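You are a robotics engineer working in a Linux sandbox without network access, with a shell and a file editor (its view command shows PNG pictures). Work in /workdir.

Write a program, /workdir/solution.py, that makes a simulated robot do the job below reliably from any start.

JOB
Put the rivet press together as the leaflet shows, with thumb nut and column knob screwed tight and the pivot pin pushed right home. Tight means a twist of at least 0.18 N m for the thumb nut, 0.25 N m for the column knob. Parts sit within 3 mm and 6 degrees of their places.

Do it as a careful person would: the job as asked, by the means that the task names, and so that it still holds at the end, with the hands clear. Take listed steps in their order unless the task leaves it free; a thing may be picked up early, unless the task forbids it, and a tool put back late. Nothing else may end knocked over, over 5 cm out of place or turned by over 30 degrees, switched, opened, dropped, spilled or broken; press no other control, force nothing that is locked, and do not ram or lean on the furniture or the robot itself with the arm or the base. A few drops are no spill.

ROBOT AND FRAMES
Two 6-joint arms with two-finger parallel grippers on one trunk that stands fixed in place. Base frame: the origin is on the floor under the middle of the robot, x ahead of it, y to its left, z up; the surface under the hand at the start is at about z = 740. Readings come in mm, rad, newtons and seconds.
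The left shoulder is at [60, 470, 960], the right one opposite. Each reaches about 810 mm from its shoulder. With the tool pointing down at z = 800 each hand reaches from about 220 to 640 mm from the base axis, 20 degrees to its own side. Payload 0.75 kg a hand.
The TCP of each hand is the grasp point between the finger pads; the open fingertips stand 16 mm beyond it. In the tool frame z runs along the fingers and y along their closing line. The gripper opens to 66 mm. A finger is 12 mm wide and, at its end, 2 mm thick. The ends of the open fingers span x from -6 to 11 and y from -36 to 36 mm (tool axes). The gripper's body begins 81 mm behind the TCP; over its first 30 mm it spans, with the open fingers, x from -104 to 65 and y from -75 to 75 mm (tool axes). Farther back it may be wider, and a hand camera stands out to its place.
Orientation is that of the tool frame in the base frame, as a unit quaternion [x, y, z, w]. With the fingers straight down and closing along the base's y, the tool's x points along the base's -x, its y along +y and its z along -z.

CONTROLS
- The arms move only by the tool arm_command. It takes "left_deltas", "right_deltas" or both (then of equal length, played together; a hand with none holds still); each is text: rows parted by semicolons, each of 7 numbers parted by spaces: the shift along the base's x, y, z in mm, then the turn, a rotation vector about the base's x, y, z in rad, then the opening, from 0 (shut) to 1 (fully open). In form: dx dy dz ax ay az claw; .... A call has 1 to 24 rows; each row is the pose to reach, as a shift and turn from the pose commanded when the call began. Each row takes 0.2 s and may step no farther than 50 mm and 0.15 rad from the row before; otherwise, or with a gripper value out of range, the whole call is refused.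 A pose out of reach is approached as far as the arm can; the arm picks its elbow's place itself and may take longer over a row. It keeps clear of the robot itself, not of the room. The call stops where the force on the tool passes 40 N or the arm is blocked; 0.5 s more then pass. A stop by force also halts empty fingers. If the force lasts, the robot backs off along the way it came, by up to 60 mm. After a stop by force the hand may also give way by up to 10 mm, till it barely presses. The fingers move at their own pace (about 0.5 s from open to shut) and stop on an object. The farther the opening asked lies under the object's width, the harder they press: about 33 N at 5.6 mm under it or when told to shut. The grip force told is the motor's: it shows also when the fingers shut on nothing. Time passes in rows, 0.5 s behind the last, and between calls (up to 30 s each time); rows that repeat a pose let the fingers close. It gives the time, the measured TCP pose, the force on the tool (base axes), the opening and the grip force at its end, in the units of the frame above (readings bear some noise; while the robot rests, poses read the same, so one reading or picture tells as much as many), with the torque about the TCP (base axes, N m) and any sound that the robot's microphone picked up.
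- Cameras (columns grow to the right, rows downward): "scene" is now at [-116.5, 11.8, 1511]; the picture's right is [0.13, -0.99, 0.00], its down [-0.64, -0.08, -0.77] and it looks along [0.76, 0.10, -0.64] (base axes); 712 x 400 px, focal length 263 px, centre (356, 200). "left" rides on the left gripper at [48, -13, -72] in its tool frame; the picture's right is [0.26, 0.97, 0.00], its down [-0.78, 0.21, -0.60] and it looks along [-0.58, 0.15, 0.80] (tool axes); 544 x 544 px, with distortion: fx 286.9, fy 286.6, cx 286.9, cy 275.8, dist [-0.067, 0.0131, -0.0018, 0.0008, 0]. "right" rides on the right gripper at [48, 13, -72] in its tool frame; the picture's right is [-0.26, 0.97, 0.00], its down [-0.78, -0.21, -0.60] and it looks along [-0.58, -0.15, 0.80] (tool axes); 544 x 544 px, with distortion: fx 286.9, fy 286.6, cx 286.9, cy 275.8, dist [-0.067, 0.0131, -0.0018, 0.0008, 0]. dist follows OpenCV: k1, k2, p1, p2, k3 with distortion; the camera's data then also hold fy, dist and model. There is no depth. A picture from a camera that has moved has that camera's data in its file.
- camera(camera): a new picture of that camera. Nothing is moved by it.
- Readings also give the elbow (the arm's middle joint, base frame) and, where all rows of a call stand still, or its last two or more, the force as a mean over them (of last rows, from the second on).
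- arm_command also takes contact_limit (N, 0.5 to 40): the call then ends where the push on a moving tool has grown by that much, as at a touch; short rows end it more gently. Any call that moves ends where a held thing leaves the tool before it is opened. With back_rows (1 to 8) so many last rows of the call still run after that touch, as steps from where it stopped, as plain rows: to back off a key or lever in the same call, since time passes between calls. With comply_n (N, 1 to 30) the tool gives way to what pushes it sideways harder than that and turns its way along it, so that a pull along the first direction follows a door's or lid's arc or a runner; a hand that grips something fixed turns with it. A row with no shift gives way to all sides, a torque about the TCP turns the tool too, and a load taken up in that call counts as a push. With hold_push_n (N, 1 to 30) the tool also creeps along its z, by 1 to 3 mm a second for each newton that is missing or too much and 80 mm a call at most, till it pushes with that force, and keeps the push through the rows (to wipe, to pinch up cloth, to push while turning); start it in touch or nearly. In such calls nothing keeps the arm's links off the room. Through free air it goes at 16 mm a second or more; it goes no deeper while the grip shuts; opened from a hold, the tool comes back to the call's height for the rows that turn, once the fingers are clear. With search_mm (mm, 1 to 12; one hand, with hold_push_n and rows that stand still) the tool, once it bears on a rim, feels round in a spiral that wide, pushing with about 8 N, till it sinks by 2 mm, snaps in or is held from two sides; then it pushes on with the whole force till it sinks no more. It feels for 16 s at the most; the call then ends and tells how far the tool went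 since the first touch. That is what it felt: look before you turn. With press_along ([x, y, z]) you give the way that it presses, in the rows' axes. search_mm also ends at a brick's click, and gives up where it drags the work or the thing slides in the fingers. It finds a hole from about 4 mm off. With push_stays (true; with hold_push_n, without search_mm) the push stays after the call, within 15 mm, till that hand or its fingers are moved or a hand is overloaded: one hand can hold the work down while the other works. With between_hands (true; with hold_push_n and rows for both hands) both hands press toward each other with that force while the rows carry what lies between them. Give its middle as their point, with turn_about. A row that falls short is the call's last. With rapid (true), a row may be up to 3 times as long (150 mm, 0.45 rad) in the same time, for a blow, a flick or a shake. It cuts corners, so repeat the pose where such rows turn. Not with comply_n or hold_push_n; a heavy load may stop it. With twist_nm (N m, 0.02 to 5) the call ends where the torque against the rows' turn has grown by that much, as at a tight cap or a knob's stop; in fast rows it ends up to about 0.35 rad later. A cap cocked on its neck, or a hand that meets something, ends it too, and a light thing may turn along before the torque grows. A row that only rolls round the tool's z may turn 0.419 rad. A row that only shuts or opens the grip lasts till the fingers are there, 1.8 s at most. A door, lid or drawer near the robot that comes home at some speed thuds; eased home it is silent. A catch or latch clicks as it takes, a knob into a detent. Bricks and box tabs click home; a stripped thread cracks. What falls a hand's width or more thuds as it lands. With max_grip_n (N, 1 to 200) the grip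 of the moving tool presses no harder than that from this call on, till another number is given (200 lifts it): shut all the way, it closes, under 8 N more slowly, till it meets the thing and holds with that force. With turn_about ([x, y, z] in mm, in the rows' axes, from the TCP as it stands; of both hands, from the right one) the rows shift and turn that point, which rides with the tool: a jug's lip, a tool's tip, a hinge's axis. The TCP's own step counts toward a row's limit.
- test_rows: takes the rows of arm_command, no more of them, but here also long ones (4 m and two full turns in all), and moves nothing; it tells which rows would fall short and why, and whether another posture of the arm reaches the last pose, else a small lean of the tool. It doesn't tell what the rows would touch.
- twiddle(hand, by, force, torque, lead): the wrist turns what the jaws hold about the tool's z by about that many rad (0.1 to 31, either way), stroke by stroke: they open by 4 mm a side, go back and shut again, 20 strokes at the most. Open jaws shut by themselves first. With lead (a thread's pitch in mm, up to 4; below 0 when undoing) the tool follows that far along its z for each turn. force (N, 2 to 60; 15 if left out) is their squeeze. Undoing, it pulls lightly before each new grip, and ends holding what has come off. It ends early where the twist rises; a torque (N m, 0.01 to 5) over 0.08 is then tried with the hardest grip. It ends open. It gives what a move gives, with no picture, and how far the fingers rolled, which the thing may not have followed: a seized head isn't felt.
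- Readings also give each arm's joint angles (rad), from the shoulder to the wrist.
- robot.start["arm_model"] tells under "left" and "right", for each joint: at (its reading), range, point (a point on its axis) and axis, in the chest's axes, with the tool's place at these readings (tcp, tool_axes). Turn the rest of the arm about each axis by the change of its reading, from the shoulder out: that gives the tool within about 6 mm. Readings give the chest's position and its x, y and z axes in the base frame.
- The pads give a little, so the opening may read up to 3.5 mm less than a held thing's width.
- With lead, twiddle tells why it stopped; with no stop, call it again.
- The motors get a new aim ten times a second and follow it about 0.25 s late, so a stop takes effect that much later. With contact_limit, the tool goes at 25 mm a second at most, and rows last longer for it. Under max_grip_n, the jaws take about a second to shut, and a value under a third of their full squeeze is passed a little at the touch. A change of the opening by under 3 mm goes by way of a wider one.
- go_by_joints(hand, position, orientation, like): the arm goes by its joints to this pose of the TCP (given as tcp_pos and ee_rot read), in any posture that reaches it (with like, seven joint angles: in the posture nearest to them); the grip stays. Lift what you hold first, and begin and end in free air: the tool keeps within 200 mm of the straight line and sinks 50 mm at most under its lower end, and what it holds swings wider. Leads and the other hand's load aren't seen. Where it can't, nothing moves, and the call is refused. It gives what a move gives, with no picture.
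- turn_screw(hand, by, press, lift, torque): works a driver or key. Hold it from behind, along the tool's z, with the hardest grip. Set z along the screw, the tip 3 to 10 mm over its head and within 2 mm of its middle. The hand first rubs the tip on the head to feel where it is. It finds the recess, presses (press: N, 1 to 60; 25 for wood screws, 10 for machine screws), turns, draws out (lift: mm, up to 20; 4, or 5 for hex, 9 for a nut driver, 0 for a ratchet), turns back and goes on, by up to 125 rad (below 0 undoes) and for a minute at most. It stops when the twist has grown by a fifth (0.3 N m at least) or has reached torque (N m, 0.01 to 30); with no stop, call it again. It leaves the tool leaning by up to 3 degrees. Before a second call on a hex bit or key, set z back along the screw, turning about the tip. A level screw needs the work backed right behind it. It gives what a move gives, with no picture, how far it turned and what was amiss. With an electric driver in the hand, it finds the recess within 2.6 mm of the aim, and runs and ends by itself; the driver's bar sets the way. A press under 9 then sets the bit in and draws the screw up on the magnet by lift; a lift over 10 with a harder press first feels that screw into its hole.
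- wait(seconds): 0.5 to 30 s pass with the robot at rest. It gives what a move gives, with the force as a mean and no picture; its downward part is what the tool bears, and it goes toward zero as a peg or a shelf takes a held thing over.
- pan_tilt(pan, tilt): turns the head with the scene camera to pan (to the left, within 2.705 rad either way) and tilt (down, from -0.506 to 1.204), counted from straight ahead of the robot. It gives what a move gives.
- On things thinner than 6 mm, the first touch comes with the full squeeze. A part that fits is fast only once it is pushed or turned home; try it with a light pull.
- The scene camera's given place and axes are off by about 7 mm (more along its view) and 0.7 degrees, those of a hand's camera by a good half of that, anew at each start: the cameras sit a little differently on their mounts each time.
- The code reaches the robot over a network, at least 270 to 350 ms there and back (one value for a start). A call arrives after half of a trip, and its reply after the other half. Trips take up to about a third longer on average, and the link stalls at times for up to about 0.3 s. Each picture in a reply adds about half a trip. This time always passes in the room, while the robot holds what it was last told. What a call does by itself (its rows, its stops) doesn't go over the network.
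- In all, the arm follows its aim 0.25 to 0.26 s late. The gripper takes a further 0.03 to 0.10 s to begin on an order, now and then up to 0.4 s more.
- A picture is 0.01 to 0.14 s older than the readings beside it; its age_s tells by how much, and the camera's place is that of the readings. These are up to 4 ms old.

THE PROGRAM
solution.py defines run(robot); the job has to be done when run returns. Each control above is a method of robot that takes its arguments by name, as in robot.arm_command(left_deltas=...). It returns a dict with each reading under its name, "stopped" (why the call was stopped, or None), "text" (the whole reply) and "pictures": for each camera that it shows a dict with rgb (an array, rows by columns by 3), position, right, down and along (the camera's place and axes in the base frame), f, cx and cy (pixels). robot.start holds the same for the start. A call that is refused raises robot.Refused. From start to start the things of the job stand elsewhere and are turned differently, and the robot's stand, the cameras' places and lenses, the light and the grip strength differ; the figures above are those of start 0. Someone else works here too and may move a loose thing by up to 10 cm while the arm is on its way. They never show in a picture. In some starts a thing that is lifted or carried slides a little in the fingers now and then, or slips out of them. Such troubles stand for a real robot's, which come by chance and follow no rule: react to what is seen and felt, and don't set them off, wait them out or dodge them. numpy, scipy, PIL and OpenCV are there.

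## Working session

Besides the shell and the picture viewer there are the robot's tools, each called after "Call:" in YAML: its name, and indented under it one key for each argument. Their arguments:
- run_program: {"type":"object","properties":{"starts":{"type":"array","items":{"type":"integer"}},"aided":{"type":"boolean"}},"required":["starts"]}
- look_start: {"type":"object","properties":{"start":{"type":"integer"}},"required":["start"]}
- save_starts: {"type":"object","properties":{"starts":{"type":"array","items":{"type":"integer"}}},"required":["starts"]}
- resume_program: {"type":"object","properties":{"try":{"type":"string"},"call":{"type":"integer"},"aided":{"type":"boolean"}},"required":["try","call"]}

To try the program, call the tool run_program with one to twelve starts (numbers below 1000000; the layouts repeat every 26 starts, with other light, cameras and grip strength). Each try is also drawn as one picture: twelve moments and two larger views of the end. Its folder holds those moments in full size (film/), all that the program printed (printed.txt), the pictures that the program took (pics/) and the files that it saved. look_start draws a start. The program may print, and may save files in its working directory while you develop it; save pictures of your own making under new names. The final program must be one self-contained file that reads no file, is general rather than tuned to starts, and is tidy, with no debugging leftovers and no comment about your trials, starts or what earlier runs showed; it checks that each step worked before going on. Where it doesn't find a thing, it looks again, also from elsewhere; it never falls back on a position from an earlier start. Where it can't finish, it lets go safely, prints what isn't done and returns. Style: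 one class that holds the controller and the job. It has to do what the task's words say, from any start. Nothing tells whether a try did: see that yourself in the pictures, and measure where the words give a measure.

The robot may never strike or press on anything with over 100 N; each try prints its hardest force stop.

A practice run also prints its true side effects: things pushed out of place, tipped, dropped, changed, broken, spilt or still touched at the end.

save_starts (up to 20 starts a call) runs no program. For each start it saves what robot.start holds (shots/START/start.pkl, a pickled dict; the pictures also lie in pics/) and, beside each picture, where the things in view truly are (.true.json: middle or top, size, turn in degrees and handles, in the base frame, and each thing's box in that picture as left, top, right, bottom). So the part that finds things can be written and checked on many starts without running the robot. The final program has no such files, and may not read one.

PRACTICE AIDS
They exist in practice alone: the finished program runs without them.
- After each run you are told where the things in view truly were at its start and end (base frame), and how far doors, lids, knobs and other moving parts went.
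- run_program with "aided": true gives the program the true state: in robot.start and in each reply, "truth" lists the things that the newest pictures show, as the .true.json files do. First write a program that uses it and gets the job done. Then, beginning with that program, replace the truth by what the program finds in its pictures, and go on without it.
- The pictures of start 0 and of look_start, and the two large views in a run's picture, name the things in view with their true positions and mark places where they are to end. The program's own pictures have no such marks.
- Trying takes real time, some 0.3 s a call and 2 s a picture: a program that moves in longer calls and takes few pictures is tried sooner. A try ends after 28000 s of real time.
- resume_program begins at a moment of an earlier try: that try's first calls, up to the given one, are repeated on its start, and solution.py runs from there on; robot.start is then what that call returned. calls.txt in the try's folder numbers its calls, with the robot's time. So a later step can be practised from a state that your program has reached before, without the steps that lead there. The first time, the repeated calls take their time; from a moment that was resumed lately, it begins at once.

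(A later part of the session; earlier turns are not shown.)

```bash
cd /workdir && cat src/d_parts.py src/f_state.py
```

```text
from c_arm import *


# ---------------------------------------------------------------- the press

TABLE = 740.0
BOARD = 8.8
PLATFORM = shape(200, box((-200, 190), (-650, 650), (TABLE, 840), "black"))

BODIES = {
    "foot": shape(5, box((-60, 60), (-90, 90), (2, 24), "teal", 2), box((-11, 11), (44, 66), (24, 116), "steel", 1),
                  post(0, 55, (116, 130), 7.8, "steel", 1), post(0, -50, (24, 40), 32, "teal", 0.3),
                  post(0, -50, (24, 40), 12.4), post(-42, -5, (24, 35), 6, "steel", 1),
                  post(42, -5, (24, 40), 5.8, "steel", 1)),
    "die board": shape(8, box((-125, 125), (-100, 100), (0, BOARD), "board", 0.5),
                       box((35, 65), (-80, -50), (BOARD, 20), "wood"),
                       box((-80, -40), (-69, -56), (BOARD, 17), "wood"),
                       post(50, 0, (BOARD, 17), 5, "wood"), post(50, 60, (BOARD, 17), 7, "wood")),
    "ram board": shape(8, box((-125, 125), (-100, 100), (0, BOARD), "board", 0.5),
                       box((-28, 8), (42, 78), (BOARD, 39), "wood"), post(-10, 0, (BOARD, 17), 14, "wood", 1),
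                       box((62.5, 67.5), (59, 82.5), (BOARD, 16.5), "wood"),
                       box((82.5, 87.5), (59, 82.5), (BOARD, 16.5), "wood"),
                       box((68, 82), (18, 32), (BOARD, 17), "wood"), box((2, 14), (-69, -61), (BOARD, 16.5), "wood"),
                       box((-37, -31), (-74, -56), (BOARD, 26), "wood"),
                       box((-15, -9), (-74, -56), (BOARD, 26), "wood")),
    "leaflet": shape(12, moved(box((0, 3), (-210, 210), (0, 303), "paper"), spun(EY, 30 * DEG))),
    "die": shape(2, post(0, 0, (0, 14), 11.6, "brass", 0.5), post(0, 0, (14, 28), 22, "brass", 0.7)),
    "guide": shape(3, box((-53, 53), (-8, 14), (0, 8), "orange"), box((-22, 22), (-14, -8), (0, 32), "orange", 0.5),
                   post(-42, 3, (0, 8), 7), post(42, 3, (0, 8), 7)),
    "thumb nut": shape(2, post(0, 0, (0, 24), 14, "steel"), post(0, 0, (24, 36), 26.5, "steel")),
    "spacer": shape(3, box((-18, 18), (-18, 18), (0, 64), "steel"), box((-11.4, 11.4), (-11.4, 11.4), (0, 64))),
    "head": shape(4, box((-18, 18), (-73, 73), (0, 32), "teal"), box((-11.4, 11.4), (41.1, 63.9), (0, 32)),
                  box((-16, -7.8), (-31.7, 1.1), (32, 87.3), "teal"), box((7.8, 16), (-31.7, 1.1), (32, 87.3), "teal"),
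                  box((-7.8, 7.8), (-31.7, 1.1), (32, 68.3), "teal"), box((-7.8, 7.8), (-28.2, -2.4), (63, 68.3)),
                  post(0, -52.5, (32, 35), 30.7, "teal"), post(0, -52.5, (32, 35), 24.7),
                  post(0, -52.5, (0, 32), 14.6), rod((-16, -15.3, 75.3), (16, -15.3, 75.3), 9)),
    "knob": shape(2.5, post(0, 0, (0, 14), 29.6, "black"), post(0, 0, (14, 30), 37.3, "black")),
    "spring": shape(2, post(0, 0, (0.5, 26), 21, "steel", 1), post(0, 0, (0.5, 26), 17)),
    "ram": shape(2.5, post(0, 0, (0, 9), 10.5, "brass"), post(0, 0, (9, 78), 13.8, "steel", 0.5),
                 post(0, 0, (78, 90), 24.5, "black", 1)),
    "lever": shape(3, box((-6.9, 6.9), (59, 83), (0, 24), "black"), box((-6.8, 6.8), (14.4, 59), (8.2, 24), "black"),
                   rod((0, 15.4, 20), (0, -25.5, 40), 9.4, "steel"), rod((0, -25, 40), (0, -77.5, 67), 17.8, "red"),
                   rod((-6.9, 71, 12), (6.9, 71, 12), 9)),
    "pin": shape(2, post(0, 0, (0, 38), 7.8, "steel", 1), post(0, 0, (38, 54), 17.4, "brass")),
}

# Turns that leave a part as it is.
UNIQUE = pose()[None]
ROUND = spun(EZ, np.arange(24) * np.pi / 12)


def reversible(turns, height):
    return np.vstack([turns, turns @ pose(height * EZ, turn(EX * np.pi))])


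def leaning(*degrees):
    """The upward direction, in its own frame, of a round part whose axis leans that much."""
    return [turn(EY * angle * DEG) @ EZ for angle in degrees]


def part(on, seat, depth, pinches, twins, rests, lead=(0, 0, 0), way=EZ, pitch=None, twist=None, mass=0.08, push=3.0,
         slack=0.0):
    """A part's seat on another, how far out along `way` its point `lead` meets the rim, its pinches and its rests.

    A pinch is (point, closing axis, width, cost); a rest is the part's own direction that points up. `slack` is
    how far the pictures may mistake its height.
    """
    return Record(on=on, seat=seat, depth=depth, pinches=pinches, twins=twins, rests=rests, lead=lead, way=way,
                  pitch=pitch, twist=twist, mass=mass, push=push, slack=slack)


# The parts in the order of the leaflet.
PARTS = {
    "die": part("foot", pose((0, -50, 26)), 14, [((0, 0, 22.5), EX, 22, 0), ((0, 0, 5), EX, 11.6, 1)], ROUND,
                leaning(0, 90, 180)),
    "guide": part("foot", pose((0, -8, 24)), 16,
                  [((0, -11, 22), EY, 6, 0.8), ((0, -11, 22), EX, 44, 0), ((0, -11, 7), EX, 44, 1.5),
                   ((0, -6, 24), EX, 44, 3), ((0, 6, 4), EZ, 8, 1)],
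                  UNIQUE, [EZ, EY, -EY], lead=(42, 3, 0)),
    "thumb nut": part("foot", pose((42, -5, 32)), 8, [((0, 0, 30), EX, 26.5, 0), ((0, 0, 12), EX, 14, 1)], ROUND,
                      leaning(0, 75, 90, 180), pitch=1.0, twist=0.18),
    "spacer": part("foot", pose((0, 55, 24)), 92, [((0, 0, 48), EX, 36, 0), ((0, 0, 34), EX, 36, 0.2)],
                   reversible(ROUND[::6], 64), [EZ, EX], mass=0.15),
    "head": part("foot", pose((0, 2.5, 88)), 28, [((0, -7, 52), EX, 32, 0), ((0, -15.3, 48), EY, 32.8, 1)],
                 UNIQUE, [EZ, EX, -EX], lead=(0, 52.5, 0), mass=0.46),
    "knob": part("foot", pose((0, 55, 121)), 10, [((0, 0, 22), EX, 37.3, 0)], ROUND, leaning(0, 75, 90, 180),
                 pitch=1.25, twist=0.25),
    "spring": part("head", pose((0, -52.5, 32)), 3, [((0, 0, 17), EX, 21, 0)], reversible(ROUND, 26.5),
                   leaning(0, 90), slack=2.5),
    "ram": part("head", pose((0, -52.5, -19)), 77, [((0, 0, 85), EX, 24.5, 0), ((0, 0, 62), EX, 13.8, 0.5)],
                ROUND, leaning(0, 86, 180)),
    "lever": part("head", pose((0, -86.3, 63.3)), 24, [((0, 30, 18), EX, 13.6, 0)], UNIQUE, [EZ, EX, -EX],
                  lead=(0, 71, 0)),
    "pin": part("head", pose((-22, -15.3, 75.3), turn(EY * np.pi / 2)), 38, [((0, 0, 47), EX, 17.4, 0)],
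                ROUND, leaning(90, 83, 180), way=EX, push=7.0),
}
SPARE = 14.0  # how much wider than a part the fingers are opened around it
RUN_UP = 40.0  # how far the hand stands back before it takes a part


def resting(body, up, yaws=0.0):
    """Poses of a body that rests on z = 0 with its middle over the origin and `up` pointing up."""
    T = pose(axes=aligning(up, EZ))
    return spun(EZ, yaws) @ shifted(T, -np.r_[apply(T, body.middle)[:2], apply(T, body.point)[:, 2].min()])


def grips_of(body, pinches):
    """The tool poses, in a body's frame, in which the hand can come, pinch it and touch it nowhere else."""
    rows = []
    for point, axis, width, cost in pinches:
        shut, wide = hand_skin(width)[0], hand_skin(width + SPARE)[0]
        swept = np.vstack([wide - back * EZ for back in np.linspace(0, RUN_UP, 6)])
        ahead = -EY if axis[2] else -EZ
        for side in (1, -1):
            first = np.array([cross(side * axis, ahead), side * axis, ahead]).T
            for pitch in np.arange(-180, 180, 10) * DEG:
                T = pose(point, first @ turn(EY * pitch)) @ pose(-PAD)
                if (body_distance(body, pose(), apply(T, shut), 3).min() > -0.6
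                        and body_distance(body, pose(), apply(T, swept), 5).min() > 3):
                    rows.append((T, width, cost, abs(pitch) < 1e-6))
    return Record(**dict(zip(("T", "width", "cost", "axial"), map(np.array, zip(*rows)))))


# ---------------------------------------------------------------- dragging the foot

# Where both threads of the press are well within the left arm's reach and the pin's side faces the right arm.
WORKPLACE = pose((320, 105, TABLE), turn(EZ * -110 * DEG))
BOSS = np.array([0.0, -50.0, 33.5])  # where the foot is gripped
BOSS_PINCHES = [(BOSS, turn(EZ * angle * DEG) @ EY, 32, 0) for angle in range(0, 180, 15)]
TRAIL = 160.0  # how far behind its boss the dragged foot pivots
FOOT_DRAG = 37.0  # N, with all its weight on the table
LONGEST_PULL = 110.0  # the boss creeps out of the fingers, so they take a new grip after that


def on_plan(T):
    """Where a foot has its boss and which way that points, as complex numbers."""
    return complex(*apply(T, BOSS)[:2]), -complex(*unit(T[:2, 1]))


def off_plan(boss, ahead):
    flat = pose(np.stack([boss.real, boss.imag, np.full(np.shape(boss), TABLE)], -1))
    return flat @ spun(EZ, np.angle(1j * ahead)) @ pose(-BOSS * (1, 1, 0))


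def misplacement(boss, ahead):
    """How far the foot is from the workplace; under 1 is near enough."""
    goal, facing = on_plan(WORKPLACE)
    off = boss - goal - 50 * (ahead - facing)
    return (off.real / 30) ** 2 + (off.imag / 40) ** 2 + (np.angle(ahead / facing) / (25 * DEG)) ** 2


def trailing(boss, ahead, stops):
    """The foot on plan (by leg, step and way) as its boss is led through the stops (by leg and way)."""
    share, bosses, aheads = np.linspace(0, 1, 11)[:, None], [], []
    for stop in stops:
        way = stop - boss + 1e-6
        askew = 2 * np.arctan(np.tan(np.angle(ahead / way) / 2) * np.exp(-share * np.abs(way) / TRAIL))
        bosses.append(boss + share * way)
        aheads.append(np.exp(1j * (np.angle(way) + askew)))
        boss, ahead = stop, aheads[-1][-1]
    return np.array(bosses), np.array(aheads)


def floor_plan(body, T):
    """A function that tells how far points on plan are outside a body."""
    free = np.ones((400, 600), np.uint8)
    cv2.fillConvexPoly(free, cv2.convexHull(np.int32(apply(T, body.skin)[:, 1::-1] / 2 + (300, 0))), 0)
    distance = 2 * (cv2.distanceTransform(free, cv2.DIST_L2, 5) - cv2.distanceTransform(1 - free, cv2.DIST_L2, 5))
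    return lambda points: distance[np.int16(points.real / 2).clip(0, 399), np.int16(points.imag / 2 + 300).clip(0, 599)]
from e_find import *


# ---------------------------------------------------------------- the job

# What a hand's readings may be off by: joint zeros, tool and shoulder places, stray (which changes as the arm
# moves) and the camera's mount.
HAND_DOUBT = np.r_[np.array([1.3, 0.8, 0.9, 4.5, 2.0, 2.5]) * DEG, [3.0, 2.0, 6.0], [2.0] * 3,
                   [0.7] * 3, [0.3 * DEG] * 3, [0.3] * 3, [0.15 * DEG] * 3]
STRAY = np.arange(12, 18)
GRIP_DOUBT = np.array([0.8, 0.8, 0.8, 1.5 * DEG, 3 * DEG, 1.5 * DEG])  # how a part may shift about the pads
# How far off a thing may be where it is first seen: a loose part, a large thing, and that laid flat on the table.
FOUND_DOUBT = np.array([4, 4, 4, 7 * DEG, 7 * DEG, 8 * DEG])
LANDMARK_DOUBT = np.array([12, 12, 10, 3 * DEG, 3 * DEG, 7 * DEG])
FLAT_DOUBT = np.array([12, 12, 0.3, 0.003, 0.003, 4 * DEG])
DRAGGED_DOUBT = np.array([6, 6, 0.3, 0.003, 0.003, 3 * DEG])
SHOVED_DOUBT = np.array([1.2, 1.2, 0.4, 0.4 * DEG, 0.4 * DEG, 2 * DEG])
LANDMARKS = ("foot", "die board", "ram board")
SCAN = 2 * np.pi * np.minimum(np.arange(24) / 22, 1)  # phases of one to and fro that ends at rest
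STROKE = 2.7  # how far the wrist rolls either way when screwing


class Setback(Exception):
    """A step that did not work out."""


class RivetPressJob:
    """Drives both arms, keeps track of hands and parts with a Kalman filter, and does the assembly."""

    def __init__(self, robot):
        self.robot = robot
        self.hands = []
        for side, name, nominal in ((1, "left", LEFT_CAMERA), (-1, "right", RIGHT_CAMERA)):
            mount = camera_mount(develop(robot.start["pictures"][name]), nominal, robot.start[name + "_finger_gap"])
            self.hands.append(Record(
                name=name, side=side, shoulder=SHOULDER * (1, side, 1), mount=mount, error=np.zeros(24),
                slots=24 * len(self.hands) + np.arange(24), read=None, aim=None, opening=FULL_GAP, load=None,
                sag=JOINT_SAG.copy(), friction=JOINT_FRICTION.copy(), going=np.zeros(6), give=np.zeros(6)))
        self.things = {name: Record(name=name, body=body, T=None, holder=None, slots=48 + 6 * i + np.arange(6))
                       for i, (name, body) in enumerate(BODIES.items())}
        self.grips = {name: grips_of(BODIES[name], part.pinches) for name, part in PARTS.items()}
        self.grips["foot"] = grips_of(BODIES["foot"], BOSS_PINCHES)
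        self.mounted, self.squeeze, self.sweeps = [], 25.0, cycle(SWEEPS)
        self.cov = np.diag(np.r_[HAND_DOUBT, HAND_DOUBT, np.ones(6 * len(BODIES))] ** 2)
        self.note(robot.start)

    # ------------------------------------------------------------ where hands and things are

    def other(self, hand):
        return self.hands[hand is self.hands[0]]

    def note(self, reply):
        """Takes in the readings of a reply."""
        for hand in self.hands:
            read = pose(reply[hand.name + "_tcp_pos"], Rotation.from_quat(reply[hand.name + "_ee_rot"]).as_matrix())
            if hand.read is not None:
                moved = difference(read, hand.read)
                kept = np.exp(-max(norm(moved[:3]) + 150 * norm(moved[3:]) - 0.6, 0) / 200)
                stray = hand.slots[STRAY]
                hand.error[STRAY] *= kept
                self.cov[stray] *= kept
                self.cov[:, stray] *= kept
                self.cov[stray, stray] += (1 - kept ** 2) * HAND_DOUBT[STRAY] ** 2
            hand.read, hand.q = read, joint_angles(hand.shoulder, read)
            hand.gap = reply[hand.name + "_finger_gap"]
            hand.force = np.array(reply.get(hand.name + "_mean force", reply[hand.name + "_ft_force"]))
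            hand.twist = -float(read[:3, 2] @ reply[hand.name + "_torque"])
        self.readings = reply
        return reply

    def tool(self, hand, q=None, error=None):
        """Where the tool truly is at the given joint readings (by default the present ones)."""
        q, error = hand.q if q is None else q, hand.error if error is None else error
        return nudged(links(hand.shoulder + error[9:12], q + error[:6]).tool @ pose(error[6:9]), error[STRAY])

    def camera(self, hand, error=None):
        error = hand.error if error is None else error
        return self.tool(hand, error=error) @ nudged(hand.mount, error[18:])

    def posture(self, hand, T):
        """The joint readings at which the tool truly is at T (one pose or a stack)."""
        stray = hand.error[STRAY]
        T = pose(T[..., :3, 3] - stray[:3], turn(-stray[3:]) @ T[..., :3, :3]) @ pose(-hand.error[6:9])
        return joint_angles(hand.shoulder + hand.error[9:12], T) - hand.error[:6]

    def place(self, thing):
        """A thing's pose in the base frame; that of a held thing is kept in the tool frame."""
        return self.tool(thing.holder) @ thing.T if thing.holder else thing.T

    def believe(self, thing, T, cov, holder=None):
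        """Starts afresh with a thing at the base frame pose T."""
        back = inverse(self.tool(holder)) if holder else np.eye(4)
        axes = np.kron(np.eye(2), back[:3, :3])
        thing.T, thing.holder = back @ T, holder
        self.cov[thing.slots] = self.cov[:, thing.slots] = 0
        self.cov[np.ix_(thing.slots, thing.slots)] = axes @ cov @ axes.T

    def forget(self, thing):
        for name in [thing.name] + self.mounted * (thing.name == "foot"):
            self.things[name].T = self.things[name].holder = None

    def unsettle(self, thing, times):
        """Allows for a thing having shifted: about the pads if it is held, and the foot with all that is on it."""
        if thing.holder:
            group, centre, doubt = [thing], PAD, GRIP_DOUBT
        elif thing.name in PARTS:
            group, centre = [thing], apply(thing.T, thing.body.middle)
            doubt = FOUND_DOUBT / 4 if thing.name in self.mounted else SHOVED_DOUBT
        else:
            group = [thing] + [self.things[name] for name in self.mounted]
            centre, doubt = thing.T[:3, 3], FLAT_DOUBT / 10
        spread = np.zeros((len(self.cov), 6))
        for member in group:
            spread[member.slots] = times * lever_arm(member.T[:3, 3] - centre) * doubt
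        self.cov += spread @ spread.T

    def standing(self, *without):
        """(body, pose) of each thing whose place is known."""
        return [(t.body, self.place(t)) for t in self.things.values()
                if t.T is not None and not any(t is w for w in without)]

    def sensitivity(self, hand, frame):
        """How frame(hand, error=...) is nudged by each entry of the filter's state."""
        J, T = np.zeros((6, len(self.cov))), frame(hand)
        for slot, step in zip(hand.slots, 1e-4 * np.eye(24)):
            J[:, slot] = difference(frame(hand, error=hand.error + step), T) / 1e-4
        return J

    def correct(self, change):
        for hand in self.hands:
            hand.error += change[hand.slots]
        for thing in self.things.values():
            if thing.T is not None:
                thing.T = nudged(thing.T, change[thing.slots])

    def snap(self, hand):
        """A new picture from a hand's camera."""
        view = develop(self.robot.camera(camera=hand.name)["pictures"][hand.name])
        view.hand, view.T, view.readings, view.fits = hand, self.camera(hand), self.readings, {}
        mask_fingers(view, self.tool(hand), hand.gap)
        return view

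    def measure(self, view, thing):
        """Corrects hands and things by what the picture shows of one thing; tells whether it was seen."""
        hand, mate = view.hand, self.other(view.hand)
        for last in (False, True):
            view.T, T = self.camera(hand), self.place(thing)
            view.screens = hand_solids(self.tool(mate), mate.gap)
            H = -lever_arm(T[:3, 3] - view.T[:3, 3]) @ self.sensitivity(hand, self.camera)
            if thing.holder:
                tool = self.tool(thing.holder)
                H += lever_arm(T[:3, 3] - tool[:3, 3]) @ self.sensitivity(thing.holder, self.tool)
            H[:, thing.slots] = np.kron(np.eye(2), tool[:3, :3] if thing.holder else np.eye(3))
            doubt = H @ self.cov @ H.T
            fit = view.fits[thing.name] = fit_pose([view], thing.body, T, doubt, self.standing(thing))
            if fit is None or fit.surprise > 6 or min(fit.match - 0.2, fit.share) < (0.15 if fit.doubt < 6 else 0.3):
                return False
            gain = self.cov @ H.T @ np.linalg.inv(doubt)
            self.correct(gain @ fit.step)
            if last or norm(fit.step[:3]) < 8:
                self.cov -= gain @ (doubt - fit.cov) @ gain.T
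                self.cov = (self.cov + self.cov.T) / 2
                view.T = self.camera(hand)
                return True

    def look(self, hand):
        return self.study(self.snap(hand))

    def sighted(self, hand, thing):
        """A new picture that shows a thing, which is sought ever farther from where it should be."""
        view = self.look(hand)
        for times in (2, 5, 10):
            if thing.name in view.seen:
                break
            self.unsettle(thing, times)
            if self.measure(view, thing):
                view.seen.add(thing.name)
        if thing.name not in view.seen:
            if not thing.holder:
                self.forget(thing)
            raise Setback("the " + thing.name + " is not where it should be")
        return view

    def study(self, view):
        """Measures every known thing in a picture, the largest first."""
        sizes, view.T = {}, self.camera(view.hand)
        for thing in self.things.values():
            if thing.T is not None and thing.name != "leaflet":
                T = self.place(thing)
                distance = norm(apply(T, thing.body.middle) - view.T[:3, 3])
                share = in_sight(view, *project(view, apply(T, thing.body.point))).mean()
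                if share > 0.15 and distance < 450:
                    sizes[thing.name] = share * thing.body.radius / distance
        view.seen = {name for name in sorted(sizes, key=sizes.get, reverse=True)
                     if self.measure(view, self.things[name])}
        view.maps = {}
        return view
```

```bash
cd /workdir && cat src/g_move.py src/h_view.py
```

```text
class RivetPressJob:
    # ------------------------------------------------------------ moving

    @staticmethod
    def mass(hand):
        return PARTS[hand.load.name].mass if hand.load else 0.0

    def give(self, hand, q, push):
        """How far the joints' aims have to lead them to carry the load and to push (N) at the pads."""
        arm = links(hand.shoulder, q)
        force = push + self.mass(hand) * GRAVITY * EZ
        return force @ leverage(arm, apply(arm.tool, PAD))[:3] / 1000 / JOINT_STIFFNESS

    def take_over(self, hand):
        """Commands the hand to stay where it is, so that its aim is known exactly."""
        hand.going, hand.give = np.zeros(6), self.give(hand, hand.q, 0)
        hand.aim = links(hand.shoulder, hand.q + hand.sag + hand.give).tool
        with suppress(self.robot.Refused):
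            self.note(self.robot.go_by_joints(hand=hand.name, position=hand.aim[:3, 3].tolist(),
                                              orientation=Rotation.from_matrix(hand.aim[:3, :3]).as_quat().tolist()))

    def command(self, hand, steps, **options):
        """Plays up to 24 rows, each a nudge of the hand's aim; returns why the arm stopped, if it did."""
        text = "; ".join(" ".join(f"{value:.5f}" for value in (*step, hand.opening / FULL_GAP)) for step in steps)
        try:
            stopped = self.note(self.robot.arm_command(**{hand.name + "_deltas": text}, **options))["stopped"]
        except self.robot.Refused as refusal:
            raise Setback(str(refusal)) from refusal
        hand.aim = nudged(hand.aim, steps[-1])
        if stopped:
            self.take_over(hand)
        return stopped

    def send(self, hand, aims, **options):
        """Commands joint aims, in as many rows as they need."""
        poses, last = [], hand.aim
        for T in (links(hand.shoulder, q).tool for q in aims):
            step = difference(T, last)
            poses.extend(between(last, T, int(max(norm(step[:3]) / 49, norm(step[3:]) / 0.148)) + 1))
            last = T
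        for first in range(0, len(poses), 24):
            stopped = self.command(hand, [difference(T, hand.aim) for T in poses[first:first + 24]], **options)
            if stopped:
                return stopped
        return None

    def paced(self, hand, path):
        """The path with postures put in where the shoulder could not rise fast enough."""
        for a, b in zip([hand.q, *path], path):
            pace = max(0.022 * shoulder_reserve(a, self.mass(hand)), 0.005)
            yield from np.linspace(a, b, int(max(a[1] - b[1], 0) / pace) + 2)[1:]

    def follow(self, hand, path, push=np.zeros(3), free=True, **options):
        """Leads the joints through postures, aiming ahead by their friction and by a push (N) at the pads.

        A joint that has no way to go is aimed at the middle of its friction, where it neither creeps nor presses.
        """
        aims, anchor, travelled = [], hand.q.copy(), np.zeros(6)
        idle = np.abs(np.subtract(path, hand.q)).max(0) <= 0.0007
        held = np.where(idle & (hand.going != 0), hand.q + hand.sag, joint_angles(hand.shoulder, hand.aim) - hand.give)
        hand.going = hand.going * ~idle
        for q in self.paced(hand, path):
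            change = q - anchor
            moving = np.abs(change) > np.where(change * hand.going > 0, 0.0002, 0.0007)
            travelled = np.where(moving, np.where(change * hand.going > 0, travelled, 0) + np.abs(change), travelled)
            hand.going, anchor = np.where(moving, np.sign(change), hand.going), np.where(moving, q, anchor)
            held = np.where(moving, q + hand.sag + hand.going * hand.friction, held)
            hand.give = self.give(hand, q, push)
            aims.append(held + hand.give)
        stopped = self.send(hand, aims, **options)
        if free and not stopped:
            miss = (held - hand.q - hand.sag - hand.going * hand.friction) * (travelled > 0)
            if np.abs(miss).max() > 0.04:
                self.take_over(hand)
            else:
                hand.sag = JOINT_SAG + np.clip(hand.sag + 0.7 * miss - JOINT_SAG, -JOINT_FRICTION - 0.002,
                                               JOINT_FRICTION + 0.002)
                hand.friction = np.clip(hand.friction + 0.2 * miss * hand.going, JOINT_FRICTION / 2, 2 * JOINT_FRICTION)
        return stopped

    def relax(self, hand):
        self.follow(hand, [hand.q], free=False)

    def inching(self, hand, point, shift):
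        """The posture that shifts a point of the tool by a few mm with the wrist and just one more joint."""
        J = leverage(links(hand.shoulder, hand.q + hand.error[:6]), point)[:3]
        joints = [np.abs(cross(J[:, 3], J[:, 4]) @ J[:, :3]).argmax(), 3, 4]
        change = np.zeros(6)
        change[joints] = np.linalg.solve(J[:, joints], shift)
        change[:3] *= norm(J[:, :3] @ change[:3]) > 0.7
        return hand.q + change

    def roll(self, hand, angle, step=0.4, **options):
        """Turns the wrist alone, to the given joint angle."""
        by = angle - joint_angles(hand.shoulder, hand.aim)[5]
        angles = np.linspace(0, by, int(abs(by) / step) + 2)[1:]
        return self.command(hand, np.outer(angles, np.r_[0, 0, 0, hand.aim[:3, 2]]), **options)

    def set_gap(self, hand, gap, **options):
        """Opens or shuts the fingers where the hand is."""
        hand.opening = float(np.clip(gap, 0, FULL_GAP))
        return self.send(hand, [joint_angles(hand.shoulder, hand.aim)] * 2, **options)

    def straight(self, hand, T, step):
        """Postures along the straight way of the tool to T, slowing down at its end."""
        start = self.tool(hand)
        way = difference(T, start)
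        count = int((norm(way[:3]) + 150 * norm(way[3:])) / step) + 2
        eased = 1 - (1 - np.arange(1, count + 1) / count) ** 1.5
        path = self.posture(hand, nudged(start, np.outer(eased, way)))
        if path[:, 2].min() < JOINTS_LOW[2] - 0.1 or np.abs(np.diff(path, axis=0)).max() > 1:
            raise Setback("the arm does not reach that far")
        return path

    def slide(self, hand, T, step=12.0):
        """Moves the tool straight to T through free air."""
        self.expect_free(self.follow(hand, self.straight(hand, T, step)))

    def bear(self, hand, T, push=np.zeros(3), step=2.5):
        """Moves the tool straight toward T while it may be in touch with something."""
        return self.follow(hand, self.straight(hand, T, step), push, free=False)

    @staticmethod
    def expect_free(stopped):
        if stopped:
            raise Setback(stopped)

    # ------------------------------------------------------------ keeping clear

    def obstacles(self, hand, *without):
        """What a hand has to keep clear of: things, the robot's platform and the other arm."""
        mate = self.other(hand)
        return Record(bodies=self.standing(hand.load, *without) + [(PLATFORM, np.eye(4))],
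                      arms=[self.arm_shape(mate, mate.q, mate.gap)])

    def arm_shape(self, hand, q, gap):
        tool = self.tool(hand, q)
        shoulder, _, elbow, wrist = links(hand.shoulder, q + hand.error[:6]).points[:4]
        return Record(tool=tool, solids=hand_solids(tool, gap),
                      bones=np.vstack([np.linspace(shoulder, elbow, 9), np.linspace(elbow, wrist, 9)]))

    def room(self, hand, T, gap, obstacles, cargo=None, enough=20.0):
        """The least clearance (up to `enough`) of the hand at T and of cargo, given as points of the tool frame."""
        points, berth = hand_skin(gap)
        if cargo is not None:
            points, berth = np.vstack([points, cargo]), np.r_[berth, np.zeros(len(cargo))]
        bones = links(hand.shoulder, self.posture(hand, T) + hand.error[:6]).points[2:4]
        points, berth = np.vstack([apply(T, points), np.linspace(*bones, 9)]), np.r_[berth, np.full(9, 45.0)]
        least = min(enough, (points[:, 2] - berth).min() - TABLE)
        low, high = (points - berth[:, None]).min(0) - enough, (points + berth[:, None]).max(0) + enough
        for body, place in obstacles.bodies:
            middle, half = apply(place, body.middle), np.abs(place[:3, :3]) @ body.bounds.half
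            if least > 0 and np.all(middle + half > low) and np.all(middle - half < high):
                least = min(least, (body_distance(body, place, points, enough + berth) - berth).min())
        for arm in obstacles.arms if least > 0 else ():
            least = min(least, (cdist(points, arm.bones).min(1) - berth).min() - 60)
            near = cdist(points, [apply(arm.tool, (0, 0, -70))])[:, 0] < 190 + berth
            for part, place in arm.solids if near.any() else ():
                distance = solid_distance(part, apply(inverse(place), points[near]))
                least = min(least, (distance - berth[near]).min() - 12)
        return least

    def cargo(self, hand):
        return apply(hand.load.T, hand.load.body.skin) if hand.load else None

    def passable(self, hand, a, b, obstacles, berth):
        """Whether the hand can go from posture a to b by its joints; near a and b it may be as close as there."""
        gap, cargo = max(hand.gap, hand.opening), self.cargo(hand)
        ends = [self.room(hand, self.tool(hand, q), gap, obstacles, cargo) for q in (a, b)]
        length = np.abs(b - a) @ (550, 550, 400, 200, 220, 110) * 0.6
        share = (np.arange(int(length / 14) + 1) + 0.5) / (int(length / 14) + 1)
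        for t in np.random.default_rng(0).permutation(share):
            needed = min(berth, ends[0] - 1 + 0.1 * t * length, ends[1] - 1 + 0.1 * (1 - t) * length)
            q = a + t * (b - a)
            if b[1] < a[1] - 0.02 and shoulder_reserve(q, self.mass(hand)) < 0.2:
                return False
            if self.room(hand, self.tool(hand, q), gap, obstacles, cargo) < needed:
                return False
        return True

    def lifted(self, hand, q, height):
        """Postures above the given one, drawn toward the shoulder as far as reach demands."""
        T = self.tool(hand, q)
        inward = unit((hand.shoulder - T[:3, 3]) * (1, 1, 0))
        options = self.posture(hand, shifted(T, height * EZ + np.outer(np.linspace(0, height, 6), inward)))
        return list(options[np.isfinite(strain(options))][:1])

    def home_pose(self, hand):
        return pose((330, 400 * hand.side, 1030), turn(EZ * -0.25 * hand.side) @ turn(EY * -0.25) @ DOWN)

    def route(self, hand, goal):
        """Postures that lead to the goal posture clear of everything, or None."""
        obstacles, start = self.obstacles(hand), hand.q
        home = self.posture(hand, self.home_pose(hand))
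        ways = [[]]
        for height in (50, 110, 190):
            up, down = self.lifted(hand, start, height), self.lifted(hand, goal, height)
            ways += [up, down, up + down]
        for height in (0, 60, 130):
            ways.append(self.lifted(hand, start, height) + [home] + self.lifted(hand, goal, height))
        random = np.random.default_rng(1)
        for _ in range(60):
            ways.append([q + random.normal(size=6) * (0.1, 0.15, 0.2, 0.1, 0.15, 0.1) - (0, 0.15, 0, 0, 0, 0)
                         for q in (start, (start + goal) / 2, goal)])
        gap, cargo = max(hand.gap, hand.opening), self.cargo(hand)
        for berth in (18, 9):
            for way in ways:
                stops = [start] + way + [goal]
                if (all(np.isfinite(strain(q)) and self.room(hand, self.tool(hand, q), gap, obstacles, cargo) >= berth
                        for q in way)
                        and all(self.passable(hand, a, b, obstacles, berth) for a, b in zip(stops, stops[1:]))):
                    return stops
        return None

    def travel(self, hand, T):
        """Moves the hand to T on a way that is clear."""
        goal = self.posture(hand, T)
        stops = self.route(hand, goal) if np.isfinite(strain(goal)) else None
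        if stops is None:
            raise Setback("there is no clear way for the " + hand.name + " hand")
        path = []
        for a, b in zip(stops, stops[1:]):
            way = difference(self.tool(hand, b), self.tool(hand, a))
            count = int(max(norm(way[:3]) / 30, norm(way[3:]) / 0.11, np.abs(b - a).max() / 0.11)) + 2
            t = np.arange(1, count + 1)[:, None] / count
            path.extend(a + (b - a) * (t - 0.6 * np.sin(2 * np.pi * t) / (2 * np.pi)))
        self.expect_free(self.follow(hand, path + [goal]))

    def go_home(self, hand):
        if norm(difference(self.home_pose(hand), self.tool(hand))[:3]) > 30:
            self.travel(hand, self.home_pose(hand))
class RivetPressJob:
    # ------------------------------------------------------------ choosing where to look from

    def sighting(self, hand, target, heading, dip, distance, roll=0.0):
        """Tool poses from which the camera sees the target just clear of the fingertips."""
        heading, dip, distance, roll = np.broadcast_arrays(heading, dip, distance, roll)
        ray = spun(EZ, heading) @ spun(EY, dip)
        camera = ray @ spun(EX, roll) @ spun(EY, -0.12) @ pose(axes=np.array([EY, EZ, EX]).T)
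        return shifted(camera, target - distance[..., None] * ray[..., :3, 0]) @ inverse(hand.mount)

    def viewpoints(self, hand, points, cost, obstacles, others, screens=()):
        """Tool poses that show most of the points, by rising cost(heading, dip, distance)."""
        grid = [a.ravel() for a in np.meshgrid(np.arange(-180, 180, 12) * DEG, np.array([8, 18, 30, 44, 60, 75]) * DEG,
                                               [115, 140, 170, 210, 260, 320], [-0.5, -0.25, 0, 0.25, 0.5])]
        poses = self.sighting(hand, points.mean(0), *grid)
        costs = strain(self.posture(hand, poses)) + cost(*grid[:3]) + 0.5 * grid[3] ** 2
        queue = [(costs[i], i, False) for i in np.argsort(costs) if np.isfinite(costs[i])]
        shown = {}
        while queue:
            price, i, checked = heapq.heappop(queue)
            if not checked:
                if i // 5 not in shown:
                    shown[i // 5] = in_the_open((poses[i] @ hand.mount)[:3, 3], points, others, screens).mean()
                heapq.heappush(queue, (price + 4 * (1 - shown[i // 5]), i, True))
            elif self.room(hand, poses[i], FULL_GAP, obstacles) >= 16:
                yield poses[i]

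    def go_to_first(self, hand, poses):
        """Travels to the first of a few poses to which there is a way."""
        for T in islice(poses, 6):
            if self.route(hand, self.posture(hand, T)):
                return self.travel(hand, T)
        raise Setback("there is no way to a place to look from")

    # ------------------------------------------------------------ surveying the table

    def offers(self, views, volume, name, places, turns, tipped):
        """Fits of a thing to the pictures at the places where its paints show, each with its merit."""
        body, others, loose = BODIES[name], self.standing(), name in PARTS
        doubt, count = (FOUND_DOUBT, 4) if loose else (LANDMARK_DOUBT, 1) if name in LANDMARKS else (FLAT_DOUBT, 4)
        probe = probes(body)
        for poses in likely_poses(volume, body, probe, rests_of(name, tipped), 7 if loose else 1, places, turns):
            T = max(poses, key=lambda T: paint_score(volume, probe, T) - 0.04 * air_under(body, T, others))
            spread = lever_arm(T[:3, 3] - apply(T, body.middle)) * doubt
            fit = fit_pose(telling_views(views, body, T, others, count), body, T, spread @ spread.T, others)
            if fit and apply(fit.T, body.point)[:, 2].min() > TABLE - (6 if loose else 60):
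                paint = paint_score(volume, probe, fit.T if loose else T)
                fit.name, fit.merit = name, fit.match * min(fit.share / 0.6, 1) + paint / 4
                yield fit

    def identify(self, views, names, rounds):
        """Finds those of the named things whose place is not known, the surest first, in ever wider searches."""
        offers = []
        for least, *breadth in rounds:
            names = [name for name in names if self.things[name].T is None]
            volume = paint_volume(views, self.standing()) if names else None
            offers += [fit for name in names for fit in self.offers(views, volume, name, *breadth)]
            for fit in sorted(offers, key=lambda fit: -fit.merit):
                thing = self.things[fit.name]
                if thing.T is None and fit.merit > least and all(
                        max(overlap(thing.body, fit.T, body, T), overlap(body, T, thing.body, fit.T)) < 0.15
                        for body, T in self.standing(self.things["die board"], self.things["ram board"])):
                    self.believe(thing, fit.T, 4 * fit.cov)
            self.debug = offers

    def calibrate(self, views):
        """Works out anew, from all pictures of a survey, what the hands' readings are off by.

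        Loose things that the pictures do not bear out are forgotten.
        """
        readings = self.readings
        self.cov = np.diag(np.r_[HAND_DOUBT, HAND_DOUBT, np.ones(6 * len(BODIES))] ** 2)
        for thing in self.things.values():
            if thing.T is not None and thing.name in PARTS:
                self.believe(thing, thing.T, np.diag((FOUND_DOUBT / 2) ** 2))
            elif thing.T is not None:
                flat = pose((*thing.T[:2, 3], TABLE), aligning(thing.T[:3, 2], EZ) @ thing.T[:3, :3])
                self.believe(thing, flat, np.diag(FLAT_DOUBT ** 2))
        bias = np.zeros(len(self.cov))
        for hand in self.hands:
            hand.error[STRAY] = 0
            bias[hand.slots] = hand.error / HAND_DOUBT ** 2
        for _ in range(2):
            for view in views:
                self.note(view.readings)
                self.study(view)
            self.note(readings)
            self.correct(-self.cov @ bias)
            bias[:] = 0
        self.cov *= 2
        for name in set(self.things) - {"leaflet", *self.mounted}:
            shown = [name in view.seen for view in views if view.fits.get(name) and view.fits[name].share > 0.5]
            if sum(shown) <= 0.4 * len(shown) and (shown or name in PARTS):
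                self.forget(self.things[name])

    def sweep(self, shift):
        """Pictures of the whole table from both hands."""
        views = []
        for hand in self.hands:
            self.go_home(self.other(hand))
            for x, y, z, yaw, pitch in np.add(SURVEY, shift):
                with suppress(Setback):
                    axes = turn(EZ * hand.side * yaw * DEG) @ turn(EY * pitch * DEG) @ DOWN
                    self.travel(hand, pose((x, hand.side * y, z), axes))
                    views.append(self.snap(hand))
            self.go_home(hand)
            hand.table_tint = table_tint([view for view in views if view.hand is hand])
        return views

    def survey(self):
        """Checks where all things are and finds those that are not there, looking again from elsewhere if need be."""
        for shift in islice(self.sweeps, 3):
            views = self.sweep(shift)
            for _ in range(2):
                lost = set(LANDMARKS) & set(self.missing())
                self.identify(views, LANDMARKS, [(0.6, 3, 2, False)])
                for thing in (self.things[name] for name in self.mounted):
                    if thing.T is None and self.things["foot"].T is not None:
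                        self.believe(thing, self.seat(thing), np.eye(6))
                self.calibrate(views)
                if not lost and not set(LANDMARKS) & set(self.missing()):
                    break
            self.identify(views, ["leaflet"], [(0.4, 3, 2, False)])
            self.identify(views, PARTS, ROUNDS)
            if not self.missing():
                return
        raise Setback("not to be found: " + ", ".join(self.missing()))

    def missing(self):
        return [name for name in (*LANDMARKS, *PARTS) if self.things[name].T is None]
```

```bash
cd /workdir && cat src/i_plan.py src/j_handle.py
```

```text
class RivetPressJob:
    # ------------------------------------------------------------ choosing grips

    def seat(self, thing):
        part = PARTS[thing.name]
        return self.things[part.on].T @ part.seat

    def way_out(self, thing):
        """The direction, in the base frame, from which a part goes onto its seat."""
        part = PARTS[thing.name]
        return self.things[part.on].T[:3, :3] @ part.way

    def spots(self, thing, reserved):
        """Free places on the table, well apart, with what their closeness to other things costs."""
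        grid = np.array([(x, y, TABLE) for x in range(270, 521, 25) for y in range(-400, 401, 25)])
        free = np.min([body_distance(body, T, grid + 5 * EZ, 200) for body, T in self.standing(thing) + reserved], 0)
        free -= np.sort(thing.body.bounds.half)[1]
        chosen = []
        for i in np.argsort(-free.clip(max=80) + 0.02 * np.abs(grid[:, 1])):
            if free[i] > 20 and all(norm(grid[i] - grid[k]) > 70 for k in chosen):
                chosen.append(i)
        return [(grid[i], 1 - min(free[i], 80) / 80) for i in chosen]

    def stages(self, thing, rests, reserved=(), count=30):
        """Places where a part could be put down between two grips."""
        yaws = np.arange(12) * np.pi / 6
        stages = []
        for spot, cost in self.spots(thing, list(reserved))[:count]:
            for up in rests:
                alike = len(PARTS[thing.name].twins) > 20 and abs(up[2]) > 0.99
                stages += [Record(T=T, way=RUN_UP * EZ, cost=cost + angle_between(up, EZ), reserved=list(reserved))
                           for T in shifted(resting(thing.body, up, yaws[:1] if alike else yaws), spot)]
        return stages

    def awkwardness(self, thing, stop):
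        """What it costs each hand, with each grip and turn, to hold a part at a stop; crowding is not counted."""
        grips = self.grips[thing.name]
        poses = stop.T @ PARTS[thing.name].twins @ grips.T[:, None]
        corners = np.vstack([s.corners for s in PALM[:3]] + [FINGER[0].corners])
        able = (poses[..., 2, :3] @ corners.T).min(-1) + poses[..., 2, 3] > TABLE + 1
        able &= poses[..., 2, 2] < 0.2
        cost = np.full((2,) + able.shape, np.inf)
        poses = poses[able]
        poses = np.stack([poses, shifted(poses, stop.way), poses @ pose(-RUN_UP * EZ)])
        for k, hand in enumerate(self.hands if able.any() else ()):
            q = self.posture(hand, poses)
            lack = np.maximum(1.5 - shoulder_reserve(q[0], PARTS[thing.name].mass), 0)
            toil = 0.5 * lack if stop.T is thing.T else np.where(lack < 1, lack, np.inf)
            askew = 1 + poses[0, :, :3, 2] @ unit(stop.way)
            if stop.reserved is None and stop.T is not thing.T:
                toil += 3.5 * askew + 10 * np.maximum(STEADY_BEND - q[1, :, 2], 0)
            cost[k, able] = strain(q).max(0) + 0.5 * askew + toil
        return cost

    def crowding(self, hand, thing, stop, grip, twin):
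        """What the things around cost a hand that holds a part at a stop; inf if they are in the way."""
        grips = self.grips[thing.name]
        T = stop.T @ PARTS[thing.name].twins[twin] @ grips.T[grip]
        obstacles = Record(bodies=self.standing(thing) + [(PLATFORM, pose())], arms=[])
        least = 10.0
        for place in (T, T @ pose(-RUN_UP / 2 * EZ), T @ pose(-RUN_UP * EZ), shifted(T, stop.way)):
            least = self.room(hand, place, grips.width[grip] + SPARE, obstacles, enough=least)
            if least < 1.2:
                return np.inf
        if stop.T is thing.T and not self.hoist(hand, thing, T, grips.width[grip], obstacles)[1]:
            return np.inf
        if stop.reserved is not None:
            skin = apply(stop.T, thing.body.skin)
            if min(body_distance(body, T, skin, 12).min() for body, T in obstacles.bodies + stop.reserved) < 12:
                return np.inf
        return 2 * (1 - least / 10) ** 2

    def cheapest_legs(self, thing, stops, ends, axial=False):
        """The cheapest chain of carries from the first stop to one of the ends, as a list of legs, or None.

        Only the grips on the chain that is best so far are tested against the things around.
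        """
        grips, part = self.grips[thing.name], PARTS[thing.name]
        cost = np.array([self.awkwardness(thing, stop) for stop in stops])
        if axial:
            cost[np.ix_(ends, range(2), ~grips.axial)] = np.inf
        best, tested = cost.min(-1), set()
        finish = np.where(np.isin(np.arange(len(stops)), ends), 0, np.inf)
        toll = np.array([np.inf] + [stop.cost for stop in stops[1:]])
        for _ in range(4000):
            value, choices = finish, []
            for _ in range(4 if len(stops) > len(ends) + 1 else 1):
                onward = best + (toll + value)[:, None, None]
                total = (best + onward.min(0) + grips.cost + 2.5).reshape(len(stops), -1)
                choices.append((total.argmin(1), onward.argmin(0).ravel()))
                value = np.minimum(finish, total.min(1))
            if not np.isfinite(value[0]):
                return None
            legs, at, changed = [], 0, False
            while at not in ends:
                picks, targets = choices.pop()
                k, grip = divmod(picks[at], len(grips.T))
                pair = at, targets[picks[at]]
                twins = [cost[i, k, grip].argmin() for i in pair]
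                legs.append(Record(hand=self.hands[k], grip=grips.T[grip], width=grips.width[grip], cost=value[0],
                                   twin=part.twins[twins[0]], stop=stops[pair[1]], turn=part.twins[twins[1]]))
                for i, twin in zip(pair, twins):
                    if (i, k, grip, twin) not in tested:
                        tested.add((i, k, grip, twin))
                        cost[i, k, grip, twin] += self.crowding(self.hands[k], thing, stops[i], grip, twin)
                        best[i, k, grip], changed = cost[i, k, grip].min(), True
                at = pair[1]
            if not changed:
                return legs
        return None

    def plan(self, thing):
        """The carries that bring a part to its seat: one if that is good enough, else by way of the table."""
        part = PARTS[thing.name]
        stops = [Record(T=thing.T, way=RUN_UP * EZ, reserved=None),
                 Record(T=self.seat(thing), way=(part.depth + 25) * self.way_out(thing), cost=0.0, reserved=None)]
        legs = self.cheapest_legs(thing, stops, [1], part.twist)
        if not legs or legs[0].cost > 7.5:
            stops += self.stages(thing, part.rests[:1])
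            legs = self.cheapest_legs(thing, stops, [1], part.twist)
        legs = legs or self.cheapest_legs(thing, stops + self.stages(thing, part.rests[1:], count=6), [1], part.twist)
        if not legs:
            raise Setback("no grip brings it to its place")
        return legs

    def plan_aside(self, thing, reserved):
        """The carry that brings a part to a place on the table which is clear of the reserved ones, or None."""
        ups = PARTS[thing.name].rests
        for rests in (ups[:1], ups[1:]):
            stops = [Record(T=thing.T, way=RUN_UP * EZ, reserved=None)] + self.stages(thing, rests, reserved, 14)
            legs = self.cheapest_legs(thing, stops, list(range(1, len(stops))))
            if legs:
                return legs[0]
        return None
class RivetPressJob:
    # ------------------------------------------------------------ taking and putting down

    def hoist(self, hand, thing, T, gap, obstacles):
        """Postures that raise a part held at T, and whether they are clear of the obstacles.

        Where the shoulder is too weak for that, the part is first slid nearer as far as there is room. Then the
        elbow raises it, and the wrist swings it in until the shoulder can take over.
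        """
        def weak(there):
            return shoulder_reserve(self.posture(hand, there), PARTS[thing.name].mass) < 0.5

        cargo, poses = apply(inverse(T) @ self.place(thing), thing.body.skin), [T]
        step = 6 * unit((hand.shoulder - T[:3, 3]) * (1, 1, 0))
        while weak(poses[-1]) and self.room(hand, shifted(poses[-1], step + 6 * EZ), gap, obstacles, cargo) > 4.5:
            poses.append(shifted(poses[-1], step))
        T = poses[-1]
        if not weak(T):
            return self.posture(hand, np.vstack([poses, between(T, shifted(T, RUN_UP * EZ), 8)])), True
        arm = links(hand.shoulder, self.posture(hand, T))
        axis, (elbow, wrist) = arm.axes[1], arm.points[2:4]
        swings = apply(pose(elbow) @ spun(axis, np.linspace(0.1, -0.9, 201)) @ pose(-elbow), wrist) - wrist
        clear = True
        for k in range(1, 30):
            pitched = pose(wrist) @ spun(axis, max(k - 7, 0) * 2.5 * DEG) @ pose(-wrist) @ T
            rise = min(k / 7, 1) * RUN_UP + apply(T, cargo)[:, 2].min() - apply(pitched, cargo)[:, 2].min()
            poses.append(shifted(pitched, swings[np.abs(swings[:, 2] - rise).argmin()]))
            if k >= 7:
                clear = clear and self.room(hand, poses[-1], gap, obstacles, cargo) > 6
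                if not weak(poses[-1]):
                    break
        path = self.posture(hand, np.array(poses))
        return path, clear and not weak(poses[-1]) and np.isfinite(strain(path)).all()

    def take_hold(self, hand, thing, grip, width):
        """Comes up to a thing, looking at it on the way, and shuts the fingers on it."""
        hand.opening = min(width + SPARE, FULL_GAP)
        self.travel(hand, thing.T @ grip @ pose(-RUN_UP * EZ))
        for back, step in ((12, 6), (0, 3)):
            meant = thing.T @ grip
            self.sighted(hand, thing)
            off = difference(thing.T @ grip, meant)
            if norm(off[:3]) > 12 or norm(off[3:]) > 15 * DEG:
                raise Setback("the " + thing.name + " has moved")
            self.slide(hand, thing.T @ grip @ pose(-back * EZ), step)
        self.set_gap(hand, 0)
        if not width - 4 < hand.gap < width + 3:
            self.unsettle(thing, 3)
            raise Setback("the fingers missed the " + thing.name)
        self.squeeze = self.readings[hand.name + "_grasp_force"]

    def pick(self, thing, leg):
        """Takes a part up with the planned grip and measures how it sits in the hand."""
        hand = leg.hand
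        self.go_home(self.other(hand))
        self.believe(thing, thing.T @ leg.twin, self.cov[np.ix_(thing.slots, thing.slots)])
        self.take_hold(hand, thing, leg.grip, leg.width)
        meant, met = (pose(-PAD) @ inverse(T) for T in (leg.grip, inverse(thing.T) @ self.tool(hand)))
        off = difference(met @ inverse(meant), pose()) * (1, 0, 1, 0, 1, 0)
        self.believe(thing, self.tool(hand) @ pose(PAD) @ nudged(pose(), off) @ meant, np.zeros((6, 6)), hand)
        hand.load = thing
        path, _ = self.hoist(hand, thing, self.tool(hand), hand.gap, self.obstacles(hand))
        self.expect_free(self.follow(hand, path, free=False))
        self.check_load(hand, 1.0)

    def check_load(self, hand, doubt=0.3):
        """Measures how the held part sits in the hand now."""
        if hand.gap < 2:
            raise Setback("the " + hand.load.name + " has slipped out")
        self.unsettle(hand.load, doubt)
        return self.sighted(hand, hand.load)

    def carrying(self, hand, T):
        """The tool pose that brings the held part to T."""
        return T @ inverse(hand.load.T)

    def let_go(self, hand, T, spare=SPARE):
        """Opens the fingers around the held part, which is expected at T."""
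        self.relax(hand)
        self.set_gap(hand, hand.gap + spare)
        self.believe(hand.load, T, np.diag(np.array([1, 1, 1.5, 0.02, 0.02, 0.02]) ** 2))
        hand.load = None

    def draw_back(self, hand):
        self.slide(hand, self.tool(hand) @ pose(-RUN_UP * EZ), 6)

    def put_down(self, hand, T):
        """Lowers the held part onto the table and lets it go."""
        thing = hand.load
        self.travel(hand, self.carrying(hand, shifted(T, RUN_UP * EZ)))
        for height, step in ((14, 8), (4, 4)):
            with suppress(Setback):
                self.check_load(hand)
            self.slide(hand, self.carrying(hand, shifted(T, height * EZ)), step)
        self.bear(hand, self.carrying(hand, shifted(T, -1.0 * EZ)))
        now = self.place(thing)
        self.let_go(hand, shifted(T, (now - T)[:3, 3] * (1, 1, 0)))
        self.draw_back(hand)
        self.sighted(hand, thing)

    def set_aside(self, thing, reserved):
        """Moves a part clear of the reserved places; tells whether there was a grip for that."""
        leg = self.plan_aside(thing, reserved)
        if leg:
            self.pick(thing, leg)
            self.put_down(leg.hand, leg.stop.T @ leg.turn)
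        return bool(leg)
```

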